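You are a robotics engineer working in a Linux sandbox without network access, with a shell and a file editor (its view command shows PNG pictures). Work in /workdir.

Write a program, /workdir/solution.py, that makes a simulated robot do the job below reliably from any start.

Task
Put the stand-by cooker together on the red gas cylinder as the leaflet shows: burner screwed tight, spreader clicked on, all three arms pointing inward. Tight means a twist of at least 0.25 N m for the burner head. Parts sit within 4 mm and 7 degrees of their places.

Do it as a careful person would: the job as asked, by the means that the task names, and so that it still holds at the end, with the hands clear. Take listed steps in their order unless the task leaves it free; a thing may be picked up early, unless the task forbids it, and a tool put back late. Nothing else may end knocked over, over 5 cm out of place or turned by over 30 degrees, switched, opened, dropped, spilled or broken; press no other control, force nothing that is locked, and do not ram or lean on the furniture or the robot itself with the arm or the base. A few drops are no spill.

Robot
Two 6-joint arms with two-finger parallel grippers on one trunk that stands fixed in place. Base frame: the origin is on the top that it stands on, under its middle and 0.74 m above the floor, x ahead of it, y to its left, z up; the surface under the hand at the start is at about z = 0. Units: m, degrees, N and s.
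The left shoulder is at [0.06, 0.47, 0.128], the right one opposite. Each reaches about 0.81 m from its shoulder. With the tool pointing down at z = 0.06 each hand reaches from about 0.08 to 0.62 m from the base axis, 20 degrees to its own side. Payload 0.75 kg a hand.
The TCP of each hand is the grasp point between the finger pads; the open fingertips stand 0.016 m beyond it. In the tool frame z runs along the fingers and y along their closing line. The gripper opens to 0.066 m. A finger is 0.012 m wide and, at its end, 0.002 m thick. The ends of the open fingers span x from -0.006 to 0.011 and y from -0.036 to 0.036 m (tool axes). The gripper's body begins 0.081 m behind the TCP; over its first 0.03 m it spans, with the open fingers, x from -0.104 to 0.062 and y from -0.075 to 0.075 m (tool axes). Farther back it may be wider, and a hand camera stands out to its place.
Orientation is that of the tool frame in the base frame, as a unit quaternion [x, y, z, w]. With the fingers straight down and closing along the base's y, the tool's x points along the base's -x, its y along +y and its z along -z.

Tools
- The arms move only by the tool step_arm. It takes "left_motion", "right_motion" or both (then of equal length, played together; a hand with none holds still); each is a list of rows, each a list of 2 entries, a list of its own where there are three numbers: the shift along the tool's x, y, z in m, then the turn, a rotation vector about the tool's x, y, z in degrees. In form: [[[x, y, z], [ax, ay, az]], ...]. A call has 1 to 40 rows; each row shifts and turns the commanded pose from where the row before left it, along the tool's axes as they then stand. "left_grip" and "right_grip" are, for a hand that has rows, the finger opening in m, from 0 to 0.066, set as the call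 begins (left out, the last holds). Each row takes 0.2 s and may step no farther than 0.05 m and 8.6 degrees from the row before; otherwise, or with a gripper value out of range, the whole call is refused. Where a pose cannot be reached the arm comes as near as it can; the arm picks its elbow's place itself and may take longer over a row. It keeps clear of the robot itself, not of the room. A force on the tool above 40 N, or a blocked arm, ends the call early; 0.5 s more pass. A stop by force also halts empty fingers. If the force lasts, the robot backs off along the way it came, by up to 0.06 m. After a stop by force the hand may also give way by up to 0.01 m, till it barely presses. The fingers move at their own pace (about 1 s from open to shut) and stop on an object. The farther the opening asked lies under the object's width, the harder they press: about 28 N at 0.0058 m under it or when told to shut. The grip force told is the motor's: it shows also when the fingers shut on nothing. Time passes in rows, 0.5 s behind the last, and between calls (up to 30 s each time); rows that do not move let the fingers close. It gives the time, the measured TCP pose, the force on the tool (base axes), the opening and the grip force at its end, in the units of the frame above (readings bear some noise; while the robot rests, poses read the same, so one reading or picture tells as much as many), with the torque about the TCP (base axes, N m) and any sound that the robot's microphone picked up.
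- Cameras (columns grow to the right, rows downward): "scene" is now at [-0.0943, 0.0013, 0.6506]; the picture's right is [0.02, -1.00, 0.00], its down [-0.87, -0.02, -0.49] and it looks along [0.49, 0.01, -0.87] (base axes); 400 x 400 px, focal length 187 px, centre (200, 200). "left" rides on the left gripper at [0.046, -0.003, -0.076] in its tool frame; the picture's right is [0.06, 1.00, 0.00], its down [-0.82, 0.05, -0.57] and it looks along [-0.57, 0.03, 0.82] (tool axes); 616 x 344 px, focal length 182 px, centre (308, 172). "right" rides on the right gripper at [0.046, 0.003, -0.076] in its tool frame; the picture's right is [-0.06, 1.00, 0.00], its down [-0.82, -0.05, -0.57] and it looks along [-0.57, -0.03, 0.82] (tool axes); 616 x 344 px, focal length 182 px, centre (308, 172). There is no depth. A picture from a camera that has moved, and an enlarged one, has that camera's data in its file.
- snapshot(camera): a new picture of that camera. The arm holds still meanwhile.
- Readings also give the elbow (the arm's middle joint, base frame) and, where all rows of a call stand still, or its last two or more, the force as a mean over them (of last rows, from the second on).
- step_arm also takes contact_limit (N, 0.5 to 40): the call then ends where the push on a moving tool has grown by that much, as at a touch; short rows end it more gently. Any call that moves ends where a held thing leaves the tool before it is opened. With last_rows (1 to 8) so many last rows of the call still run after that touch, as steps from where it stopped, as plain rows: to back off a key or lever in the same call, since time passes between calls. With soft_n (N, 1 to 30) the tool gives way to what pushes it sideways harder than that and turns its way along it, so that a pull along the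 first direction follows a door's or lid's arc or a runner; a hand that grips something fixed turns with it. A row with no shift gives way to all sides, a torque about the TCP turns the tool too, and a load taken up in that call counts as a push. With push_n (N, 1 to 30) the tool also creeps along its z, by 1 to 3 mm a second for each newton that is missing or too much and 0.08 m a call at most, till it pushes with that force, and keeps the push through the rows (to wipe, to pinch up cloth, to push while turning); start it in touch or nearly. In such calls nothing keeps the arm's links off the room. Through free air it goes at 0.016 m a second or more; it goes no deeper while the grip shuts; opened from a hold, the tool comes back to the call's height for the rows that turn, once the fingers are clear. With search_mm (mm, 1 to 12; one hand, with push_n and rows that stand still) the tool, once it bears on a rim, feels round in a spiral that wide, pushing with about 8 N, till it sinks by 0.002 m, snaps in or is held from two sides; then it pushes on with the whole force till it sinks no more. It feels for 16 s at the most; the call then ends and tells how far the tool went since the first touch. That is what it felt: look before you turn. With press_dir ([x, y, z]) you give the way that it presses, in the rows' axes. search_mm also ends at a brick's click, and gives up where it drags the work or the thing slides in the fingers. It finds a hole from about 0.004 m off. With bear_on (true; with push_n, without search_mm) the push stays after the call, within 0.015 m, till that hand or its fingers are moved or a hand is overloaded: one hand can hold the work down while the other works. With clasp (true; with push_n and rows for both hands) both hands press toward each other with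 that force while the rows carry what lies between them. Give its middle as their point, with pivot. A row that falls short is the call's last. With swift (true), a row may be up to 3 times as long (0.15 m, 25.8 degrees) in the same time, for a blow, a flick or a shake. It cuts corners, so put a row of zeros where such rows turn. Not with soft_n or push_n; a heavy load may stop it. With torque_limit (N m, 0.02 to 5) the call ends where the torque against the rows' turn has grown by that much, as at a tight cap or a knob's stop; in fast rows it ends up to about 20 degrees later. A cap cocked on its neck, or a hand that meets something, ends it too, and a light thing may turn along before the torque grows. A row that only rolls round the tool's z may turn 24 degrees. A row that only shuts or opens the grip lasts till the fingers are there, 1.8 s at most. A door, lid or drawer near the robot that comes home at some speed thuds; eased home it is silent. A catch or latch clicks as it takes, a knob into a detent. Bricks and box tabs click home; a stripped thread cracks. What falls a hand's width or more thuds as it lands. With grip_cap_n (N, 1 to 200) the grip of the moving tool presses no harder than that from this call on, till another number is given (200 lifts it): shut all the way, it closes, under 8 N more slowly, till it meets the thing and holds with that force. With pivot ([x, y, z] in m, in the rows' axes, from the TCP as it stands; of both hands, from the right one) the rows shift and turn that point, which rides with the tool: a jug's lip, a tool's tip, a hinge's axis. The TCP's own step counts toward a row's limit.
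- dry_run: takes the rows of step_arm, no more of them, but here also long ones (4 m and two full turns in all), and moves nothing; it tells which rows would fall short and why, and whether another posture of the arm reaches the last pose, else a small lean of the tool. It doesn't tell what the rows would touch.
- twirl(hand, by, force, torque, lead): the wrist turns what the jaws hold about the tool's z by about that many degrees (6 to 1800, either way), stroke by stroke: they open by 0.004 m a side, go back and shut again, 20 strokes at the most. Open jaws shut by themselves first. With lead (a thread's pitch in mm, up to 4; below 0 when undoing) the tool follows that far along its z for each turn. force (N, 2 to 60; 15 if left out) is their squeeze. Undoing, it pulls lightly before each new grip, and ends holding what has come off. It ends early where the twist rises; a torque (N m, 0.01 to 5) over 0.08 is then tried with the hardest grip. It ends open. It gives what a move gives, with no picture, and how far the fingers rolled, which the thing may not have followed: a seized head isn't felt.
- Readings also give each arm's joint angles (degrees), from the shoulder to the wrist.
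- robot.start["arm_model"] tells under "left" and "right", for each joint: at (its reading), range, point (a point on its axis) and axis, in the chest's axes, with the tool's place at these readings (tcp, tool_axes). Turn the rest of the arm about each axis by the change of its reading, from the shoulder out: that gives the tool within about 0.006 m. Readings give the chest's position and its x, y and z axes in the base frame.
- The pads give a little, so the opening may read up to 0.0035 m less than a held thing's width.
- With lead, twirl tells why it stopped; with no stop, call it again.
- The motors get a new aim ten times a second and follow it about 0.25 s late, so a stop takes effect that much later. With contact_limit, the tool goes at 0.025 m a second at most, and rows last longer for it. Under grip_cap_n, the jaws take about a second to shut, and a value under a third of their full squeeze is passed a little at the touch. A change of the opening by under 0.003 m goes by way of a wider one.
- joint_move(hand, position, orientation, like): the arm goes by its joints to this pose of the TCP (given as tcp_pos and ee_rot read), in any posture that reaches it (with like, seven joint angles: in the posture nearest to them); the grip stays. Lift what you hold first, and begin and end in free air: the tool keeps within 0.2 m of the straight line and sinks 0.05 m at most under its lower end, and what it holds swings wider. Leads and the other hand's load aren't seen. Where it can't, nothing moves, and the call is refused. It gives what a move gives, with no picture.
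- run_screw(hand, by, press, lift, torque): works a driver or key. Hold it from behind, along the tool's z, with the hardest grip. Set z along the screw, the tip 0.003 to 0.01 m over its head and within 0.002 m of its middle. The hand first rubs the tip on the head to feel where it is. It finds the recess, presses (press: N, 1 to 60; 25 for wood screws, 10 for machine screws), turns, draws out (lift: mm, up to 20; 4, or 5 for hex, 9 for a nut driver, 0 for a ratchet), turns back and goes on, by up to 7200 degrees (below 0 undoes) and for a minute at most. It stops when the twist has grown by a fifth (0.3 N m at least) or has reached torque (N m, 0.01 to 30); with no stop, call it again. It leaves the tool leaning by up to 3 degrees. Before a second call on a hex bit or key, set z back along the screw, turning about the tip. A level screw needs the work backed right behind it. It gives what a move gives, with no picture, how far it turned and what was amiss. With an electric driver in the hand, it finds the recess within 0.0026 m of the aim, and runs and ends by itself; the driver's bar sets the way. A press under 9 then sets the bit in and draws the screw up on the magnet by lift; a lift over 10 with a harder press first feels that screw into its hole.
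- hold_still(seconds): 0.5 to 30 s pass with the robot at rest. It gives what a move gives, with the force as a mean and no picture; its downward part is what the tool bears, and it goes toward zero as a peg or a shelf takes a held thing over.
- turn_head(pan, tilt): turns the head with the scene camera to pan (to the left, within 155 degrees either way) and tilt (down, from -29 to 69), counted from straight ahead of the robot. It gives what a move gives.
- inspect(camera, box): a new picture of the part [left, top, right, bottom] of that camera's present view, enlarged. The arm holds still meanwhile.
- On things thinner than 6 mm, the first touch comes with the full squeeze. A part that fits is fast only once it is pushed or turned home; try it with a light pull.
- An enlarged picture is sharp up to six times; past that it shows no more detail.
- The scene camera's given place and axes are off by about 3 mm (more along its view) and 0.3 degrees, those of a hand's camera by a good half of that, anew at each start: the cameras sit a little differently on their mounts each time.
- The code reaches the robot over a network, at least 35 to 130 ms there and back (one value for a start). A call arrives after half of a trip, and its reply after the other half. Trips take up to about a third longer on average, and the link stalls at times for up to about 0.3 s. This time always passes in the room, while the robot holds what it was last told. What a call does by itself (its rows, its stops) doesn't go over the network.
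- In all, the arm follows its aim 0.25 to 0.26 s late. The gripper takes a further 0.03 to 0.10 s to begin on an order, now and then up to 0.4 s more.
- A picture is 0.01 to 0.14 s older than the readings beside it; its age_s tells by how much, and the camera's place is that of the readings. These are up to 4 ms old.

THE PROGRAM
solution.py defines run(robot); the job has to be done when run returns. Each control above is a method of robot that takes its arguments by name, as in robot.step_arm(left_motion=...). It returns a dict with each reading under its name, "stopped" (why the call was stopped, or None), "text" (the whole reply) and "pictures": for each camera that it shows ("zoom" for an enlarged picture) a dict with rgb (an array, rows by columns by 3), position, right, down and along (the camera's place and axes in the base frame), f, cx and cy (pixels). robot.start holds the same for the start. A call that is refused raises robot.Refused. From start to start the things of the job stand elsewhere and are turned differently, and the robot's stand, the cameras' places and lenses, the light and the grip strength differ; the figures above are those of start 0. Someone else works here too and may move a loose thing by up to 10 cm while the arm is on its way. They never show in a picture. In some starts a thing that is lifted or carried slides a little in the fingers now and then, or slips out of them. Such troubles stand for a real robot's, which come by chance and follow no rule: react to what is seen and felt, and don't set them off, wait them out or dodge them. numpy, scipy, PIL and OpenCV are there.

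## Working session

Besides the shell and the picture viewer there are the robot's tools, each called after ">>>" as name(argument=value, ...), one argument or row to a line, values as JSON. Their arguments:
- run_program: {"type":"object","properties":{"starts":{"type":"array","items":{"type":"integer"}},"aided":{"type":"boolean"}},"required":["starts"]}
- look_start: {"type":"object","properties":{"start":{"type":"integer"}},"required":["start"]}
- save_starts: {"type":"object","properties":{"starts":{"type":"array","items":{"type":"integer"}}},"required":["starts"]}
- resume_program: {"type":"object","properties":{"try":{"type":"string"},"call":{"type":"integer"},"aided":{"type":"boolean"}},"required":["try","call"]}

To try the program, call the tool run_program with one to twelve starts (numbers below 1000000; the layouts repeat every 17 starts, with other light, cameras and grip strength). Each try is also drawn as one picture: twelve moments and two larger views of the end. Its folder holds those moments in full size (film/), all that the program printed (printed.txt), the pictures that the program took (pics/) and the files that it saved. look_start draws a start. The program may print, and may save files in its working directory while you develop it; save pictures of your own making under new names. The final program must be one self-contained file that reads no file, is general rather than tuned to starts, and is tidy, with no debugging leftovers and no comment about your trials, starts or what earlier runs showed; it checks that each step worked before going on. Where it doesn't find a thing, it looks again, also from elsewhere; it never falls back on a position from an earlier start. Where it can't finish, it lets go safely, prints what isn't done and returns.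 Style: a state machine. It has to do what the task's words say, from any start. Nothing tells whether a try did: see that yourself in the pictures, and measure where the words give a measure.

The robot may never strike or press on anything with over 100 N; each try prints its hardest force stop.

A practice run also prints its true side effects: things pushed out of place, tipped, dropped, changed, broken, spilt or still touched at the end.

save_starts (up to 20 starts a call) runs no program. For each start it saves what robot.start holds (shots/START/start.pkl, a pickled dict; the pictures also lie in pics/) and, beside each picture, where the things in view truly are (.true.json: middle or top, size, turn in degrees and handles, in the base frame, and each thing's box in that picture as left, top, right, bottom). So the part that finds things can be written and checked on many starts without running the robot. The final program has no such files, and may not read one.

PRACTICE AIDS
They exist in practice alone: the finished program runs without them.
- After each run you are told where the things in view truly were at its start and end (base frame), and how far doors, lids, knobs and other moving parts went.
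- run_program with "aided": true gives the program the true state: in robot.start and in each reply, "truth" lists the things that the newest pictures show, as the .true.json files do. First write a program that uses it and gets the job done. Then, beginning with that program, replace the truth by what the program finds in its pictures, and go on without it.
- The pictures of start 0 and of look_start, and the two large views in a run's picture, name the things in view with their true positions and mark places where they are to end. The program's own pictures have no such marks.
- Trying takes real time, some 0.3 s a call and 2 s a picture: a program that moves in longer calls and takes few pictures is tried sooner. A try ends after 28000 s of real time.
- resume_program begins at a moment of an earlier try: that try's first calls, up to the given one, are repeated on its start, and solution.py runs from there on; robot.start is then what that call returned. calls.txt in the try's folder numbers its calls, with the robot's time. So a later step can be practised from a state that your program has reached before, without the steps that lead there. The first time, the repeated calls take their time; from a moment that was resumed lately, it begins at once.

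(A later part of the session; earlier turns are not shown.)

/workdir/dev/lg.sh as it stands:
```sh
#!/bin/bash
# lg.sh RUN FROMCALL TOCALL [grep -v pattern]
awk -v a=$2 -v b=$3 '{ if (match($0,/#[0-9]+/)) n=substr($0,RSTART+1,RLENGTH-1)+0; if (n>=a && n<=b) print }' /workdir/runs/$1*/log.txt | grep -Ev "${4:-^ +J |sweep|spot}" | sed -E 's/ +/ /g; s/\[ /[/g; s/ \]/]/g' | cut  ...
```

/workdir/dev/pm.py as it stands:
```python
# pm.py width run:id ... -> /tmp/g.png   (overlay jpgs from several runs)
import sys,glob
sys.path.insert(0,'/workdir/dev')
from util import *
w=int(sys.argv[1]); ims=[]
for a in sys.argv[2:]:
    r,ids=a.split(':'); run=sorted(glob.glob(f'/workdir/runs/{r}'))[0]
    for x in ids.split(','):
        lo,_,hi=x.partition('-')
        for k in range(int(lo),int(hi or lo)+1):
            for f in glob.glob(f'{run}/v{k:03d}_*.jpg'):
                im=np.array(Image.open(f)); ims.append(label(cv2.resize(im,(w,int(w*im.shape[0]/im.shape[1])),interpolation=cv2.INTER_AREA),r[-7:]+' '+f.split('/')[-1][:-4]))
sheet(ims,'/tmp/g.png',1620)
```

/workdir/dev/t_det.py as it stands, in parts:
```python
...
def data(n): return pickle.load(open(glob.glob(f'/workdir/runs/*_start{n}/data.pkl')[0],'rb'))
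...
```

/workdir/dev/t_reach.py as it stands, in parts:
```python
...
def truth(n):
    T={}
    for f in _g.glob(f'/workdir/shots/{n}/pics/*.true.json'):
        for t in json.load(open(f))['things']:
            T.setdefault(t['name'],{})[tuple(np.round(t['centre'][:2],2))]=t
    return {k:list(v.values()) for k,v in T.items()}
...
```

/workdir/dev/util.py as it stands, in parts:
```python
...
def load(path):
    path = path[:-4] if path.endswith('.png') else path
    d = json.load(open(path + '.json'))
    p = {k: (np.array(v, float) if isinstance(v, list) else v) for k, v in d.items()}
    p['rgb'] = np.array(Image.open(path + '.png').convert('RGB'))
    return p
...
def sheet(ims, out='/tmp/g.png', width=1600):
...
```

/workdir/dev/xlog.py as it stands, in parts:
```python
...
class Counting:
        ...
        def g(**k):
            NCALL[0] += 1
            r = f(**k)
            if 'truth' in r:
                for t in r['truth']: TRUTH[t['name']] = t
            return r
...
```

```bash
cd /workdir; for a in "225 182 190" "227 208 221" "228 150 157" "233 184 195" "226 356 368" "230 192 216"; do set -- $a; echo "-- $1"; W=130 dev/lg.sh 031_start$1 $2 $3 '^ +J |sweep|spot|snapshot|refine' | sed -E 's/F=\[[^]]*\]//; s/stopped in.*/STOP/'; done
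```

```text
-- 225
 #182 r step1 {'right_grip': 0} t=386 p=[215.5 -36.1 217.5]  tw=-0.03 r=-164.9 w=51.1 
 #183 r step40 {'torque_limit': 0.2} t=393 p=[216.4 -34.5 217.1]  tw=-0.38 r=14.6 w=51.1 STOP
== tighten #183 t=393 real=731
 #184 r step4 t=394 p=[216.4 -34.5 217.2]  tw=-0.01 r=14.5 w=51.1 
 #185 r step4 t=395 p=[216.4 -34.5 217.2]  tw=0.27 r=14.6 w=51.1 
 #186 r step4 t=397 p=[216.4 -34.5 217.2]  tw=0.46 r=15.5 w=51.1 
 #187 r step4 t=398 p=[216.4 -34.5 217.2]  tw=0.51 r=16.9 w=51.1 
 #188 r step4 t=400 p=[216.4 -34.7 217.2]  tw=0.60 r=18.7 w=51.1 
 #189 r step1 {'right_grip': 0.066} t=400 p=[216.3 -34.6 216.7]  tw=-0.01 r=22.3 w=66.0 
 #190 r step9 t=403 p=[215.2 -35.1 274.]  tw=-0.02 r=20.1 w=66.0 
 sight cylinder [216.1 -34.1 0.6 0.4 0.1 8.2] moved [0. 0.6 -1.3] v049
 fathom 0.63 [-0.4 0. 161.6 -0.2 -0.3 -8.5] v050
-- 227
 #208 r step1 {'right_grip': 0} t=426 p=[295.5 -45.7 217.9]  tw=0.02 r=-164.6 w=50.7 
 #209 r step40 {'torque_limit': 0.2} t=434 p=[296. -44.8 216.9]  tw=-0.21 r=7.0 w=50.7 STOP
== tighten #209 t=434 real=745
 #210 r step4 t=435 p=[296. -44.9 216.9]  tw=0.08 r=6.9 w=50.7 
 #211 r step4 t=436 p=[296. -44.9 216.9]  tw=0.25 r=7.9 w=50.7 
 #212 r step4 t=438 p=[296. -44.8 216.9]  tw=0.30 r=9.8 w=50.7 
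 #213 r step4 t=439 p=[296. -44.8 216.9]  tw=0.34 r=11.6 w=50.7 
 #214 r step4 t=441 p=[296.1 -44.8 216.9]  tw=0.40 r=12.9 w=50.7 
 #215 r step4 t=442 p=[296. -44.8 216.9]  tw=0.46 r=14.8 w=50.7 
 #216 r step4 t=444 p=[296. -44.7 216.9]  tw=0.48 r=16.2 w=50.7 
 #217 r step4 t=445 p=[296.8 -44. 217.]  tw=0.39 r=19.2 w=50.5 
 #218 r step4 t=447 p=[297.1 -43.8 217.]  tw=0.45 r=20.3 w=50.4 
 #219 r step4 t=448 p=[297.3 -43.3 217.1]  tw=0.53 r=22.3 w=50.3 
 #220 r step4 t=450 p=[297.4 -43.3 217.1]  tw=0.63 r=23.6 w=49.9 
 #221 r step1 {'right_grip': 0.066} t=450 p=[298.4 -41.5 217.]  tw=0.03 r=27.7 w=66.2 
-- 228
 #150 l step1 {'left_grip': 0} t=337 p=[273.2 78.1 222.]  tw=-0.01 r=162.4 w=50.8 
 #151 l step40 {'torque_limit': 0.2} t=345 p=[273.2 76.7 220.6]  tw=-0.40 r=-33.2 w=51.0 STOP
== tighten #151 t=345 real=660
 #152 l step4 t=346 p=[273.2 76.7 220.6]  tw=-0.07 r=-33.0 w=50.9 
 #153 l step4 t=348 p=[273.2 76.8 220.6]  tw=0.22 r=-33.0 w=50.9 
 #154 l step4 t=349 p=[273.1 76.8 220.6]  tw=0.50 r=-33.4 w=50.9 
 #155 l step4 t=350 p=[273.1 76.9 220.5]  tw=0.62 r=-34.7 w=50.9 
 #156 l step1 {'left_grip': 0.066} t=351 p=[272.4 77.2 220.1]  tw=0.01 r=-38.2 w=65.6 
 #157 l step9 t=354 p=[274.8 77.7 275.5]  tw=-0.04 r=-35.2 w=65.6 
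 sight cylinder [272.3 74.2 0.6 -1.1 0.4 8.2] moved [-0.2 -4. -1.3] v043
 fathom 0.6 [-0.3 0. 164.2 0. -0.3 -9.2] v044
-- 233
 #184 l step1 {'left_grip': 0} t=380 p=[246.4 35.7 214.2]  tw=0.01 r=160.1 w=50.8 
 #185 l step40 {'torque_limit': 0.2} t=388 p=[247.3 35.8 213.7]  tw=-0.19 r=-17.9 w=51.2 STOP
== tighten #185 t=388 real=718
 #186 l step4 t=389 p=[247.3 35.8 213.7]  tw=0.13 r=-17.9 w=51.2 
 #187 l step4 t=390 p=[247.4 35.8 213.7]  tw=0.38 r=-18.5 w=51.2 
 #188 l step4 t=392 p=[247.4 36.2 213.7]  tw=0.25 r=-20.8 w=51.1 
 #189 l step4 t=393 p=[247.4 35.9 213.7]  tw=0.39 r=-22.3 w=50.6 
 #190 l step4 t=394 p=[247.4 36.3 213.7]  tw=0.42 r=-24.0 w=50.2 
 #191 l step4 t=396 p=[247. 36.6 213.9]  tw=0.48 r=-25.4 w=50.2 
 #192 l step4 t=397 p=[247.1 36.8 213.9]  tw=0.51 r=-27.2 w=50.2 
 #193 l step4 t=399 p=[247.1 36.9 213.9]  tw=0.61 r=-28.7 w=50.2 
 #194 l step1 {'left_grip': 0.066} t=400 p=[247.5 37.1 213.9]  tw=0.02 r=-28.9 w=66.0 
 #195 l step9 t=403 p=[248.2 37.5 274.7]  tw=-0.02 r=-23.4 w=66.0 
 sight cylinder [245.9 35. 0.5 -0.4 0.3 -14.] moved [0.6 -2.7 -0.6] v050
 fathom 0.66 [-0. 0.2 161.7 0.1 -0.4 12.8] v051
-- 226
 #356 l step1 {'left_grip': 0} t=669 p=[394.1 62.7 214.]  tw=-0.01 r=78.5 w=51.1 
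 #357 l step26 {'torque_limit': 0.2} t=671 p=[394.8 62.9 214.1]  tw=-0.03 r=61.0 w=51.4 STOP
== tighten #357 t=671 real=1090
 #358 l step4 t=672 p=[394.8 62.9 214.1]  tw=0.19 r=60.9 w=51.3 
 #359 l step4 t=673 p=[395.5 62.9 213.9]  tw=0.26 r=58.8 w=51.3 
 #360 l step4 t=675 p=[395.5 62.9 214.]  tw=0.27 r=56.9 w=51.3 
 #361 l step4 t=676 p=[396.5 62.9 214.2]  tw=0.29 r=55.0 w=51.1 
 #362 l step4 t=678 p=[396.5 62.9 214.2]  tw=0.31 r=53.3 w=51.1 
 #363 l step4 t=679 p=[396.5 62.9 214.2]  tw=0.30 r=51.1 w=51.1 
 #364 l step4 t=680 p=[396.5 62.9 214.2]  tw=0.35 r=49.5 w=51.1 
 #365 l step4 t=682 p=[396.4 62.9 214.2]  tw=0.46 r=48.1 w=51.1 
 #366 l step4 t=683 p=[397.1 62.9 214.]  tw=0.45 r=46.4 w=51.1 
 #367 l step4 t=685 p=[397.3 62.8 213.9]  tw=0.56 r=44.7 w=51.1 
 #368 l step1 {'left_grip': 0.066} t=686 p=[397.5 62.1 213.3]  tw=-0.03 r=41.2 w=66.0 
-- 230
 #192 l step8 t=319 p=[303.4 28.5 220.9]  tw=-0.03 r=163.4 w=65.9 
 #194 l step1 {'left_grip': 0} t=321 p=[304.1 28.9 221.3]  tw=-0.01 r=163.5 w=50.6 
 #195 l step40 {'torque_limit': 0.2} t=324 p=[304.6 28.4 220.9]  tw=-0.07 r=111.3 w=50.6 STOP
== tighten #195 t=324 real=640
 #196 l step4 t=326 p=[304.6 28.3 220.9]  tw=0.06 r=110.3 w=50.6 
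 #197 l step4 t=327 p=[304.6 28.3 220.9]  tw=0.05 r=108.1 w=50.6 
 #198 l step4 t=328 p=[304.6 28.2 220.8]  tw=0.06 r=106.2 w=50.6 
 #199 l step4 t=330 p=[304.6 28.2 220.9]  tw=0.07 r=104.5 w=50.6 
 #200 l step4 t=331 p=[304.6 28.1 220.8]  tw=0.04 r=102.3 w=50.6 
 #201 l step4 t=333 p=[304.6 28.3 220.8]  tw=0.05 r=100.4 w=50.6 
 #202 l step4 t=334 p=[304.8 28.3 221.]  tw=0.09 r=98.1 w=50.5 
 #203 l step4 t=336 p=[304.8 28.2 221.]  tw=0.07 r=96.3 w=50.5 
 #204 l step4 t=337 p=[304.8 28.2 221.]  tw=0.04 r=94.3 w=50.5 
 #205 l step4 t=338 p=[304.8 28.2 221.]  tw=0.02 r=92.2 w=50.5 
 #206 l step4 t=340 p=[304.7 28.2 221.]  tw=0.04 r=90.1 w=50.5 
 #207 l step4 t=341 p=[304.7 28.2 221.]  tw=0.03 r=88.1 w=50.5 
 #208 l step4 t=342 p=[304.7 28.2 221.]  tw=0.05 r=86.3 w=50.5 
 #209 l step4 t=344 p=[304.7 28.1 220.9]  tw=0.03 r=84.2 w=50.5 
 #210 l step1 {'left_grip': 0.066} t=345 p=[304.7 28.3 221.1]  tw=-0.00 r=83.8 w=65.2 
 #211 l step12 t=348 p=[302.4 28.2 227.3]  tw=-0.01 r=136.5 w=65.2 
 #213 l step8 t=350 p=[304.1 28.1 218.9]  tw=0.02 r=163.5 w=65.2 
 #214 l step1 {'left_grip': 0} t=352 p=[303.7 27.8 218.9]  tw=0.03 r=163.5 w=50.7 
 #215 l step40 {'torque_limit': 0.2} t=356 p=[303.7 28.1 218.6]  tw=-0.06 r=93.3 w=50.7 STOP
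== tighten #215 t=356 real=678
 #216 l step4 t=357 p=[303.8 28. 218.6]  tw=0.03 r=92.2 w=50.7 
```

```bash
cd /workdir; ls runs/031_start230 | head -8; grep -n -i 'torque grew' -r runs/031_start230/calls.txt runs/031_start230/printed.txt | head -3; W=260 dev/lg.sh 031_start230 195 196 'sweep'; grep -h -o 'the torque grew.*' runs/0[012]*/printed.txt | sort | uniq -c | sort -rn | head -3
```

```text
calls.txt
film
film.png
log.txt
pics
printed.txt
solution.py
v001_orient.jpg
 #195 l step40 {'torque_limit': 0.2} t=324 p=[304.6 28.4 220.9] F=[-5.9 10.4 -2.6] tw=-0.07 r=111.3 w=50.6 stopped in row 9 (left hand): the torque grew by the amount asked; the commanded pose is n 
 J l 1 0 q 60.10 33.57 41.84 2.46 105.00 111.30 went -0.02 -0.04 0.08 -0.01 -0.05 -9.72 lag 0.00 0.00 0.00 0.00 0.00 0.00 err -0.22 0.56 -1.34 0.15 0.79 267.65 mm [1. -0.3 1.9]
== tighten #195 t=324 real=640
 #196 l step4 t=326 p=[304.6 28.3 220.9] F=[-7.2 12.2 -2.5] tw=0.06 r=110.3 w=50.6 
```

```bash
cd /workdir; cat dev/t_plan.py dev/snap.py dev/t_tray.py | head -120
```

```text
from all import *
from t_reach import truth
import time, types, glob as _g
def mkscene(n):
    T=truth(n); sc=Scene()
    c=T['small gas cylinder'][0]; sc.cylinder.expect(shift(*c['centre'][:2])@turn('z',c['yaw']+90))
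    ho=T['arm holder'][0]; sc.holder.expect(shift(*ho['centre'][:2])@turn('z',ho['yaw']+180)@shift(-0.014))
    d=pickle.load(open(_g.glob(f'/workdir/runs/*_start{170+n}/data.pkl')[0],'rb')); cam=types.SimpleNamespace(body=Body(Shape(),np.eye(4)))
    cam.whole=View(d['whole'],cam.body,camera_pose(d['whole'])); cam.view=lambda p:cam.whole; ok=sc.spot(sc.leaflet,cam,[cam.whole]); print('  leaflet',ok,sc.leaflet.T[:2,3],heading(sc.leaflet.T[:3,0]).round())
    for name,p in(('wind shield',sc.shield),('burner head',sc.head),('flame spreader',sc.spreader)):
        t=T[name][0]
        p.expect(shift(*t['centre'][:2],t['foot_top_z'][0]))
        if p is sc.head and t['tilt']>40: p.expect(shift(*t['centre'][:2],0.026)@turn('z',90)@turn('y',78)@shift(z=-.039))
    for t in sc.things[:6]: t.known=True
    return sc
def desc(h,T): 
    q=h.joints_for(T); return f"e{q[2]:.0f} r{q[3]:.0f} p{q[4]:.0f}"
if __name__=='__main__':
  for n in map(int,sys.argv[1:]):
    robot=types.SimpleNamespace(start=start(n)); hands=[Hand(robot,h) for h in('left','right')]
    sc=mkscene(n); P=Planner(sc,hands); o=[]; t0=time.time()
    def lean(G): return f"{angle(G[:3,2],-UP)*np.sign(G[2,0]*-1):.0f}"
    for k in range(9):
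        part=[p for p in (sc.shield,sc.head,sc.spreader,*sc.arms) if p not in sc.mounted][:1]
        if not part: break
        part=part[0]
        try: m=P.arm_move() if isinstance(part,Arm) else P.move(part)
        except Setback as e: o.append(str(e)); 
        else:
            part=m.part
            kind='FEW'[int(round(-heading(m.grasp[:3,1])/90+1))%3] if isinstance(part,Arm) else part.name.split()[1][:2]
            src=sc.arms.index(part) if isinstance(part,Arm) else ''
            o.append(f"{m.hand.name[0]}{kind}{src}{'*' if part in sc.mounted else ''}>{round(heading(m.place[:3,3])/120)%3 if isinstance(part,Arm) else ''} L{lean(m.grasp)} [{desc(m.hand,part.world@m.spin@m.grasp)}>{desc(m.hand,sc.cylinder.T@m.place@shift(z=part.entry)@m.grasp)}]")
            part.place(sc.cylinder.T@m.place@shift(z=part.seat),sc.cylinder)
        if part not in sc.mounted: sc.mounted.append(part)
        if part is sc.head:
            h,G,a,b=P.stroke(); o.append(f"TURN {h.name[0]} L{lean(G)} {a-b} {desc(h,sc.cylinder.T@shift(z=.163)@turn('z',a)@G)}")
    print(n,' '.join(o),f'{time.time()-t0:.0f}s',flush=True)
from all import *
import glob as _gl
def loadsnap(run,k):
    d=pickle.load(open(_gl.glob(f'/workdir/runs/{run}*/v{k:03d}.pkl')[0],'rb'))
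    hb=Body(make_fingers(d['width']),d['carrier']); sc=Scene()
    v=View(dict(rgb=cv2.imdecode(d['rgb'],1),f=d['f'],cx=d['c'][0],cy=d['c'][1]),hb,d['mount'])
    for t,(W,loc,par) in zip(sc.things,d['things']):
        t.place(W,hb if par=='hand' else None if par is None else sc.things[par]); t.known=loc and par is None
    return sc,v,d
def crop(v,point,half,out=400,bodies=(),others=()):
    c=v.project(np.array([point]))[0]; r=half*v.f/apply(inv(v.camera),point)[2]; k=out/(2*r)
    M=np.array([[k,0,out/2-k*(c[0]-.5)-.5],[0,k,out/2-k*(c[1]-.5)-.5]]); im=cv2.warpAffine(v.rgb,M,(out,out),flags=cv2.INTER_CUBIC)
    im=np.clip((im/255.)**.75*255,0,255).astype(np.uint8)
    for i,b in enumerate(bodies):
        for p in v.marks(b.world,v.outline(b,[*bodies,*others,v.carrier]))[0]:
            q=(p-c)*k+out/2-.5
            if np.abs(q).max()<1e4: cv2.circle(im,(int(q[0]*16),int(q[1]*16)),18,[(0,255,0),(0,255,255),(255,0,255),(255,255,0)][i%4],-1,cv2.LINE_AA,4)
    return im
def v6(T): return np.r_[T[:3,3]/MM,rotvec(T)/DEG].round(1)
from all import *
from snap import *
import glob
from t_reach import truth
def topdown(v,z,x0,x1,y0,y1,res=0.001):
    X,Y=np.meshgrid(np.arange(x1,x0,-res),np.arange(y1,y0,-res),indexing='ij')
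    return sample(v.rgb,v.project(np.stack([X,Y,0*X+z],-1)))
ims=[]
for n in (3,4):
    d=pickle.load(open(glob.glob(f'/workdir/runs/*_start{170+n}/data.pkl')[0],'rb')); b=Body(Shape(),np.eye(4))
    v=View(d['whole'],b,camera_pose(d['whole'])); print([ (t['centre'],t['size'],t['yaw']) for t in d['truth'] if 'tray' in t['name']] if isinstance(d['truth'],list) else [v_ for k,v_ in d['truth'].items() if 'tray' in k])
    im=cv2.resize(topdown(v,0.04,0.2,0.6,0.2,0.7),None,fx=1.6,fy=1.6)
    for k in range(0,500,50): cv2.line(im,(int(k*1.6),0),(int(k*1.6),640),(0,255,0),1); cv2.line(im,(0,int(k*1.6)),(800,int(k*1.6)),(0,255,0),1)
    ims.append(im)
sheet(ims,'/tmp/g.png',1620)
```

```bash
cd /workdir; for s in 225 226 227 233 222 228; do echo "-- $s"; grep -A9 -E '^== click' runs/031_start$s/log.txt | grep -E '#|J ' | sed -E 's/ +/ /g; s/q [-0-9. ]+went [-0-9. ]+//' | cut -c1-230 | head -8; done
```

```text
-- 225
== click #248 t=476 real=839
 #249 l step12 {'push_n': 14} t=480 p=[215.6 -32.6 238.4] F=[-1.9 5.4 17.1] tw=0.11 r=-11.7 w=42.7 ['heard: snap']
== release #249 t=480 real=843
 #250 l step1 {'left_grip': 0.056} t=481 p=[221.5 -32.2 237.4] F=[-1.3 8. 10.8] tw=0.03 r=-12.0 w=55.9 
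 #251 l step9 t=483 p=[220.1 -15.2 275.9] F=[-0.3 -0.9 -3.5] tw=0.01 r=-11.5 w=56.0 
 J l 0 0 lag 0.13 -2.20 -2.07 -0.09 1.34 0.26 err -0.06 0.34 0.94 -0.08 -1.13 0.34 mm [ 1.7 -2.1 -7.6]
== check #251 t=483 real=845
-- 226
== click #483 t=842 real=1296
 #484 l step12 {'push_n': 14} t=846 p=[396.6 63.8 243.8] F=[ 0.2 0.6 17.1] tw=0.00 r=-5.7 w=42.1 ['heard: snap']
== release #484 t=846 real=1301
 #485 l step1 {'left_grip': 0.056} t=847 p=[394.2 60.9 237.2] F=[-2.3 0.3 8.7] tw=0.01 r=-5.5 w=55.9 
 #486 l step9 t=850 p=[386.4 74.4 279.2] F=[ 0.9 -0.1 -4. ] tw=-0.01 r=-5.7 w=56.1 
 J l 0 0 lag -0.08 -1.81 -2.56 0.03 1.30 0.48 err -0.16 -0.46 1.83 0.01 -1.21 -0.27 mm [ 0.8 1.2 -5.7]
== check #486 t=850 real=1304
-- 227
== click #279 t=531 real=867
 #280 l step12 {'push_n': 14} t=535 p=[291.5 -38.9 237.2] F=[ 0.7 0.8 16.4] tw=0.02 r=25.7 w=42.2 ['heard: snap']
== release #280 t=535 real=872
 #281 l step1 {'left_grip': 0.056} t=537 p=[291.9 -38.8 237.4] F=[ 1.1 -5. 1.8] tw=0.01 r=25.7 w=56.3 
 #282 l step9 t=540 p=[273.2 -19.3 271.6] F=[ 0.7 -1.1 -3.7] tw=-0.00 r=25.2 w=56.3 
 J l 0 0 lag 0.30 -2.28 -1.87 -0.51 0.55 0.19 err -0.18 0.48 0.42 0.61 0.25 -0.47 mm [-0.3 0.4 -8.2]
== check #282 t=540 real=875
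-- 233
== click #226 t=450 real=798
 #227 l step12 {'push_n': 14} t=454 p=[248.5 40.5 236. ] F=[-1.6 3. 16.5] tw=-0.01 r=133.0 w=42.5 ['heard: snap']
== release #227 t=454 real=802
 #228 l step1 {'left_grip': 0.056} t=455 p=[247.5 38.2 226.3] F=[-0.3 -0.9 3. ] tw=0.05 r=133.2 w=56.1 
 #229 l step9 t=457 p=[252. 41.7 268.9] F=[-2.8 5.3 -2.4] tw=-0.01 r=133.9 w=56.1 
 J l 0 0 lag -0.17 -0.65 -1.74 0.09 1.01 0.02 err -0.06 0.39 0.78 0.15 -0.84 0.12 mm [ 1. -2.2 -7. ]
== check #229 t=457 real=804
-- 222
== click #206 t=419 real=708
 #207 l step12 {'push_n': 14} t=423 p=[354. 150.9 236. ] F=[-0.4 0. 16.5] tw=0.06 r=-31.0 w=42.1 
 #208 l step12 {'push_n': 19} t=426 p=[353.8 151. 236. ] F=[-0.3 0.6 22. ] tw=0.01 r=-31.1 w=42.1 
 #209 l step12 {'push_n': 25} t=429 p=[353.7 151.1 236.1] F=[-0.2 0.6 28.2] tw=-0.02 r=-31.3 w=42.2 
== recover #209 t=429 real=724
 #210 l step9 t=431 p=[355.2 150.1 263.8] F=[-5.7 6.6 -6.3] tw=0.01 r=-30.9 w=42.1 
 J l 0 1 lag -0.02 -1.36 -2.52 0.16 1.27 0.32 err -0.00 1.05 1.81 -0.12 -0.98 0.05 mm [ 1.5 -1.1 -17.3]
== survey #210 t=431 real=728
-- 228
== click #203 t=414 real=751
 #204 l step12 {'push_n': 14} t=417 p=[273.5 77.2 234.7] F=[-1.4 3. 17.5] tw=0.08 r=-49.6 w=42.2 
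 #205 l step12 {'push_n': 19} t=420 p=[273.5 77.3 234.6] F=[-1.5 1.7 23.4] tw=0.08 r=-49.4 w=42.2 
 #206 l step12 {'push_n': 25} t=423 p=[273.4 77.4 234.7] F=[-0.1 1.1 30.8] tw=0.05 r=-49.7 w=42.5 
== recover #206 t=423 real=766
 #207 l step9 t=426 p=[275.6 73.6 262.5] F=[-3.4 6.7 -5.8] tw=-0.03 r=-49.9 w=42.3 
 J l 0 1 lag -0.02 -1.76 -2.11 0.09 1.14 0.28 err -0.01 1.39 1.25 -0.07 -1.02 -0.40 mm [ 2.3 -3.8 -17.1]
== survey #207 t=426 real=769
```

```bash
cd /workdir/dev; cat all.py util.py t_reach.py | head -70; python3 - <<'E'
from all import *
from t_reach import truth
import glob
for n in range(17):
    T=truth(n)
    print(n, [(k, np.round(t['centre'],3).tolist(), round(t['yaw'])) for k,v in T.items() for t in v if 'tray' in k or 'board' in k or 'spreader' in k or 'head' in k])
print(T.keys())
ims=[]
for n in (3,5):
    d=pickle.load(open(glob.glob(f'/workdir/runs/*_start{170+n}/data.pkl')[0],'rb')); ims.append(cv2.resize(d['whole']['rgb'],None,fx=2,fy=2,interpolation=cv2.INTER_CUBIC))
sheet(ims,'/tmp/g.png',1620)
E
```

```text
import sys; sys.path.insert(0,'/workdir/dev')
from util import *
from util import grid as gridpic
import glob as _g
for _f in sorted(_g.glob('/workdir/dev/p[0-9]*_*.py')): exec(compile(open(_f).read(),_f,'exec'))
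def readpose(r, h):
    T = np.eye(4); T[:3, :3] = Rotation.from_quat(r[h + '_ee_rot']).as_matrix(); T[:3, 3] = r[h + '_tcp_pos']; return T
def start(n): return pickle.load(open(f'/workdir/shots/{n}/start.pkl','rb'))
def tune(make,D,keys,S,sweeps=4,delta=0.5,others=lambda v:(),spreads=(1,.5)):
    for it in range(sweeps):
        for v,b,w in S: b.shape=make(D,b)
        for v,b,w in S: fit([(v,b)],others(v),spreads=spreads)
        def sc(D):
            t=0;n=0
            for v,b,w in S:
                b.shape=make(D,b); rows=v.outline(b,others(v)); px,nr,dp=v.marks(b.world,rows)
                o,c=v.edges_near(px,nr,rows[:,6:9],4.)
                wt=rows[:,9]*v.holds(px)
                t+=w*((c*np.exp(-.5*(o/np.hypot(.8,.3*MM*v.f/dp)[:,None])**2)).max(1)@wt)/wt.sum(); n+=w
            return t/n
        s0=sc(D)
        for k in keys:
            d=delta
            a,c=sc({**D,k:D[k]-d}),sc({**D,k:D[k]+d})
            den=a+c-2*s0
            x=np.clip((a-c)/(2*den),-2,2) if den<0 else 2*np.sign(c-a)
            s1=sc({**D,k:D[k]+x*d})
            if s1>s0: D[k]+=x*d; s0=s1
        print(round(s0,4),{k:round(float(D[k]),2) for k in keys},flush=True)
    for v,b,w in S: b.shape=make(D,b)
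import json, numpy as np, cv2, glob, pickle
from PIL import Image
np.set_printoptions(precision=4, suppress=True, linewidth=170)
def load(path):
    path = path[:-4] if path.endswith('.png') else path
    d = json.load(open(path + '.json'))
    p = {k: (np.array(v, float) if isinstance(v, list) else v) for k, v in d.items()}
    p['rgb'] = np.array(Image.open(path + '.png').convert('RGB'))
    return p
def grid(path, box, k, out='/tmp/g.png', step=10):
    im = np.array(Image.open(path).convert('RGB'))
    x0, y0, x1, y1 = box
    c = cv2.resize(im[y0:y1, x0:x1], None, fx=k, fy=k, interpolation=cv2.INTER_CUBIC)
    c = np.clip((c / 255.) ** 0.75 * 255, 0, 255).astype(np.uint8)
    for x in range(x0 - x0 % step + step, x1, step):
        cv2.line(c, ((x - x0) * k, 0), ((x - x0) * k, 6), (0, 255, 255), 1)
        if x % (2 * step) == 0: cv2.putText(c, str(x), ((x - x0) * k - 10, 18), 0, 0.35, (0, 255, 255))
    for y in range(y0 - y0 % step + step, y1, step):
        cv2.line(c, (0, (y - y0) * k), (6, (y - y0) * k), (0, 255, 255), 1)
        if y % (2 * step) == 0: cv2.putText(c, str(y), (8, (y - y0) * k + 4), 0, 0.35, (0, 255, 255))
    if out: Image.fromarray(c).save(out)
    return c
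def draw(view, bodies, others=(), k=2, crop=True, pad=25, size=None):
    im = view.rgb
    pts = []
    for i, b in enumerate(bodies):
        rows = view.outline(b, list(others) + list(bodies))
        pts.append(view.marks(b.world, rows)[0])
    allp = np.vstack(pts); allp = allp[view.holds(allp, 0)]
    x0, y0, x1, y1 = 0, 0, im.shape[1], im.shape[0]
    if crop and len(allp):
        x0, y0 = np.maximum(allp.min(0) - pad, 0).astype(int); x1, y1 = np.minimum(allp.max(0) + pad, view.size).astype(int)
    if size: k = min(size[0] / (x1 - x0), size[1] / (y1 - y0))
    c = cv2.resize(im[y0:y1, x0:x1], (int((x1 - x0) * k), int((y1 - y0) * k)), interpolation=cv2.INTER_CUBIC)
    c = np.clip((c / 255.) ** 0.8 * 255, 0, 255).astype(np.uint8)
    for i, P in enumerate(pts):
        for p in P:
            q = (p - [x0, y0]) * k - 0.5
            if np.abs(q).max() < 1e4: cv2.circle(c, (int(q[0] * 16), int(q[1] * 16)), 14, [(0, 255, 0), (0, 255, 255), (255, 0, 255), (255, 255, 0)][i % 4], -1, cv2.LINE_AA, 4)
    return c
0 [('burner head', [0.489, 0.112, 0.032], -152), ('flame spreader', [0.387, 0.247, 0.014], 72), ('burner board', [0.427, 0.225, 0.011], -84)]
1 [('burner head', [0.1, 0.154, 0.032], 76), ('flame spreader', [0.334, 0.359, 0.01], -150), ('burner board', [0.371, 0.301, 0.011], -91)]
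2 [('burner head', [0.456, 0.311, 0.024], -7), ('flame spreader', [0.248, 0.279, 0.006], 154), ('burner board', [0.397, 0.249, 0.011], -90)]
3 [('burner head', [0.49, 0.219, 0.024], -25), ('flame spreader', [0.388, 0.166, 0.014], -98), ('burner board', [0.427, 0.161, 0.011], -98)]
4 [('burner head', [0.412, -0.105, 0.032], 8), ('flame spreader', [0.357, 0.192, 0.014], -94), ('burner board', [0.396, 0.172, 0.011], -75)]
5 [('burner head', [0.485, 0.215, 0.04], 89), ('flame spreader', [0.456, 0.318, 0.006], -88), ('burner board', [0.452, 0.246, 0.011], -92)]
6 [('burner head', [0.444, -0.009, 0.032], 33), ('flame spreader', [0.361, 0.142, 0.014], -13), ('burner board', [0.369, 0.157, 0.011], -91)]
7 [('burner head', [0.437, 0.112, 0.032], 77), ('flame spreader', [0.343, 0.281, 0.014], 171), ('burner board', [0.403, 0.288, 0.011], -95)]
8 [('burner head', [0.48, 0.029, 0.032], 50), ('flame spreader', [0.435, 0.16, 0.014], -23), ('burner board', [0.441, 0.155, 0.011], -87)]
9 [('burner head', [0.542, 0.218, 0.032], -15), ('flame spreader', [0.355, 0.2, 0.014], 137), ('burner board', [0.404, 0.226, 0.011], -97)]
10 [('burner head', [0.475, 0.12, 0.032], -13), ('flame spreader', [0.473, 0.206, 0.006], 104), ('burner board', [0.43, 0.352, 0.011], -90)]
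11 [('burner head', [0.451, -0.05, 0.032], 121), ('flame spreader', [0.448, 0.128, 0.006], -14), ('burner board', [0.43, 0.252, 0.011], -90)]
12 [('burner head', [0.413, -0.122, 0.032], 138), ('flame spreader', [0.381, 0.254, 0.012], 96), ('burner board', [0.348, 0.21, 0.011], -98)]
13 [('burner head', [0.482, 0.224, 0.032], -95), ('flame spreader', [0.346, 0.309, 0.014], 13), ('burner board', [0.408, 0.323, 0.011], -109)]
14 [('burner head', [0.147, 0.062, 0.032], -46), ('flame spreader', [0.364, 0.256, 0.014], 102), ('burner board', [0.381, 0.219, 0.011], -82)]
15 [('burner head', [0.375, 0.171, 0.032], 52), ('flame spreader', [0.277, 0.246, 0.014], 105), ('burner board', [0.344, 0.231, 0.011], -87)]
16 [('burner head', [0.478, -0.029, 0.032], 42), ('flame spreader', [0.423, 0.207, 0.014], -121), ('burner board', [0.436, 0.191, 0.011], -103)]
dict_keys(['small gas cylinder', 'wind shield', 'pot support arm', 'burner head', 'flame spreader', 'arm holder', 'fresh quail egg', 'burner board', 'pulp egg holder', 'upper egg tier'])
```

View /tmp/g.png

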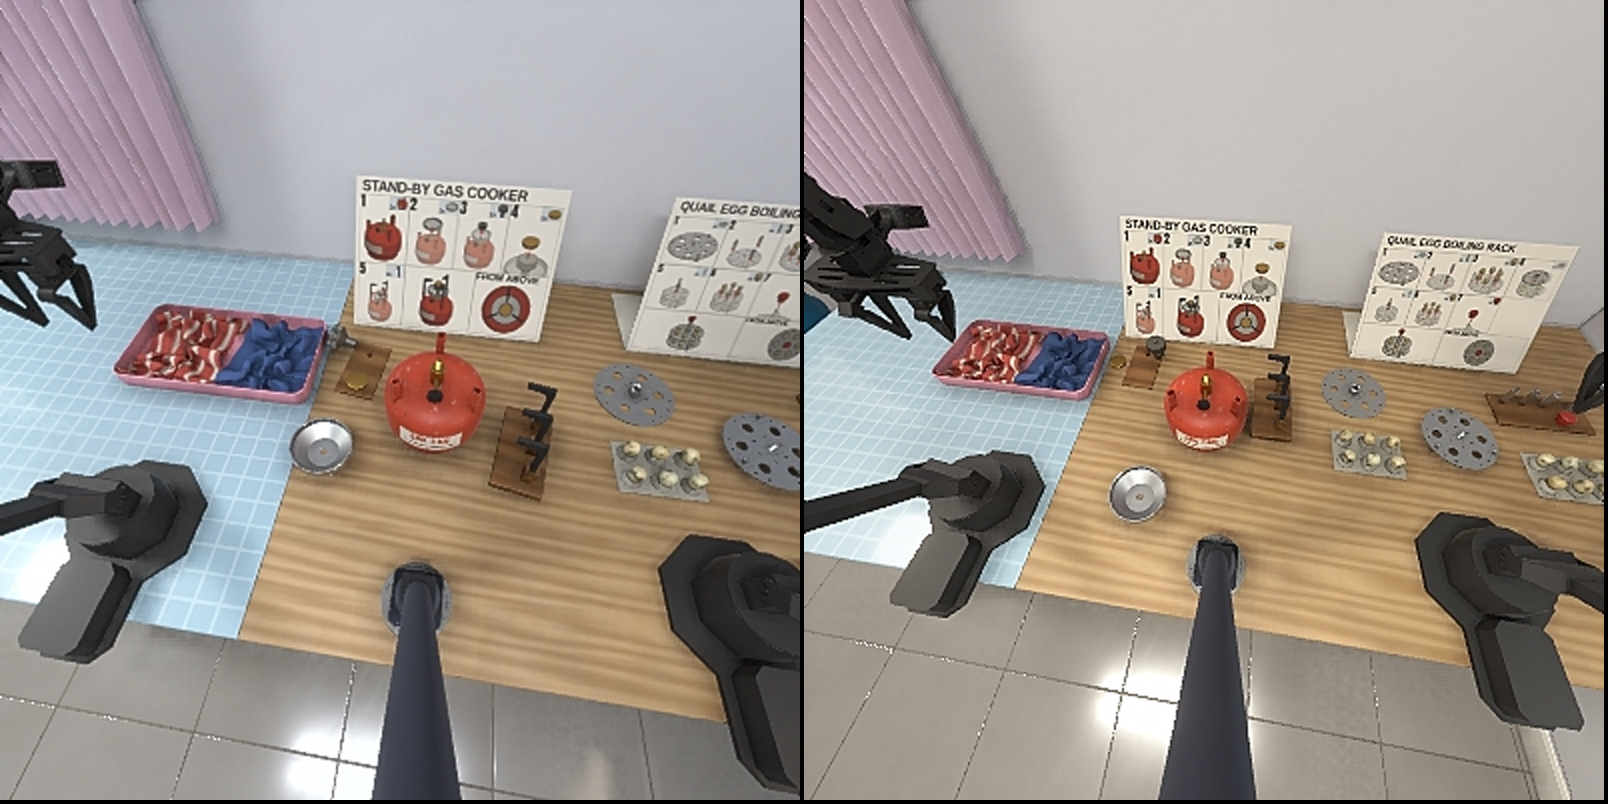

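```bash
cd /workdir/dev; python3 - <<'E'
from all import *
from t_reach import truth
for n in (2,3,5,12):
    T=truth(n); print(n,T['burner head'][0]); print(T['flame spreader'][0])
E
python3 pm.py 800 '031_start224:27-30'; grep -n -E 'spot|sight|!!|^==' ../runs/031_start224/log.txt | sed -n 12,40p | cut -c1-200
```

```text
2 {'name': 'burner head', 'centre': [0.456, 0.311, 0.024], 'size': [0.052, 0.051, 0.063], 'yaw': -7.0, 'tilt': 78, 'foot_top_z': [-0.016, 0.064], 'box': [341, 155, 372, 181]}
{'name': 'flame spreader', 'centre': [0.248, 0.279, 0.006], 'size': [0.044, 0.043, 0.012], 'yaw': 154.0, 'tilt': 0, 'foot_top_z': [0.0, 0.012], 'box': [351, 29, 380, 64]}
3 {'name': 'burner head', 'centre': [0.49, 0.219, 0.024], 'size': [0.052, 0.051, 0.063], 'yaw': -25.0, 'tilt': 78, 'foot_top_z': [-0.018, 0.066], 'box': [356, 184, 382, 209]}
{'name': 'flame spreader', 'centre': [0.388, 0.166, 0.014], 'size': [0.044, 0.043, 0.012], 'yaw': -98.0, 'tilt': 0, 'foot_top_z': [0.008, 0.02], 'box': [343, 140, 365, 161]}
5 {'name': 'burner head', 'centre': [0.485, 0.215, 0.04], 'size': [0.052, 0.051, 0.063], 'yaw': 89.0, 'tilt': 0, 'foot_top_z': [0.008, 0.071], 'box': [309, 160, 335, 189]}
{'name': 'flame spreader', 'centre': [0.456, 0.318, 0.006], 'size': [0.044, 0.043, 0.012], 'yaw': -88.0, 'tilt': 0, 'foot_top_z': [0.0, 0.012], 'box': [359, 148, 368, 165]}
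12 {'name': 'burner head', 'centre': [0.413, -0.122, 0.032], 'size': [0.052, 0.051, 0.063], 'yaw': 138.0, 'tilt': 0, 'foot_top_z': [0.0, 0.063], 'box': [130, 121, 173, 152]}
{'name': 'flame spreader', 'centre': [0.381, 0.254, 0.012], 'size': [0.044, 0.043, 0.012], 'yaw': 96.0, 'tilt': 17, 'foot_top_z': [-0.002, 0.025], 'box': [352, 101, 375, 125]}
49:  spot leaflet True [560.9  17.5   0.   -0.1  -6.7   0. ]
53:  spot cylinder True [266.8  16.6  -7.1   0.1   0.2  -0.2]
55:  spot arm holder True [ 274.2 -179.    -0.     0.    -0.5   79.5]
57:  spot wind shield True [223.2 202.5  -0.    0.3   0.5   0. ]
59:  spot burner head True [494.3 196.3   6.7 -52.5  65.5  66.4]
61:  spot flame spreader True [389.7 171.1   4.   -1.1   0.5  -0. ]
62:== calibrate #36 t=65 real=251
91:== choose #53 t=127 real=386
92:== pick #53 t=127 real=386 left wind shield grasp[ -55.    -0.    36.  -127.3  127.3    0. ] place[  0.   0.   0.   0.   0. -70.]
96:  sight wind shield [224.5 202.3  -0.1   0.3  -2.4  -0. ] moved [ 1.3 -0.2 -0.1] v013
111:== lift #64 t=162 real=412
116:== carry #66 t=165 real=421
121:  sight cylinder [262.1  15.2   0.2   0.2  -0.3  -0.2] moved [ 0.3 -0.7  0.2] v018
126:== mate #70 t=180 real=448 left wind shield grasp[ -55.    -0.    36.  -127.3  127.3    0. ] place[  0.   0.   0.   0.   0. -60.]
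176:== lower #100 t=214 real=496
185:== release #106 t=219 real=507
189:== check #108 t=223 real=510
192:  sight cylinder [262.1  15.8   0.4  -0.1   0.1  -0.2] moved [-0.6 -0.4 -0.9] v027
195:== choose #110 t=223 real=522
196:== pick #110 t=223 real=523 left burner head grasp[ -4.3   0.   49.5   0.  120.    0. ] place[   0.    0.    0.   -0.   -0. -140.]
200:  sight burner head [494.3 196.3   6.7 -52.5  65.5  66.4] moved [0. 0. 0.] v029
201:!! pick Lost('the burner head is not where it was')
202:== recover #112 t=232 real=529
206:== survey #114 t=236 real=532
210:  spot leaflet True [561.1  39.3   0.    0.1  -6.7   0. ]
212:  spot cylinder True [266.5  16.5  -6.1   0.1   0.2  -0.1]
214:  spot arm holder True [ 274.  -178.4   -0.     0.1   -0.5   79.5]
223:  spot burner head True [493.5 196.    7.3 -52.5  64.9  66.9]
225:  spot flame spreader True [389.6 170.9   4.   -1.2   0.6  -0. ]
```

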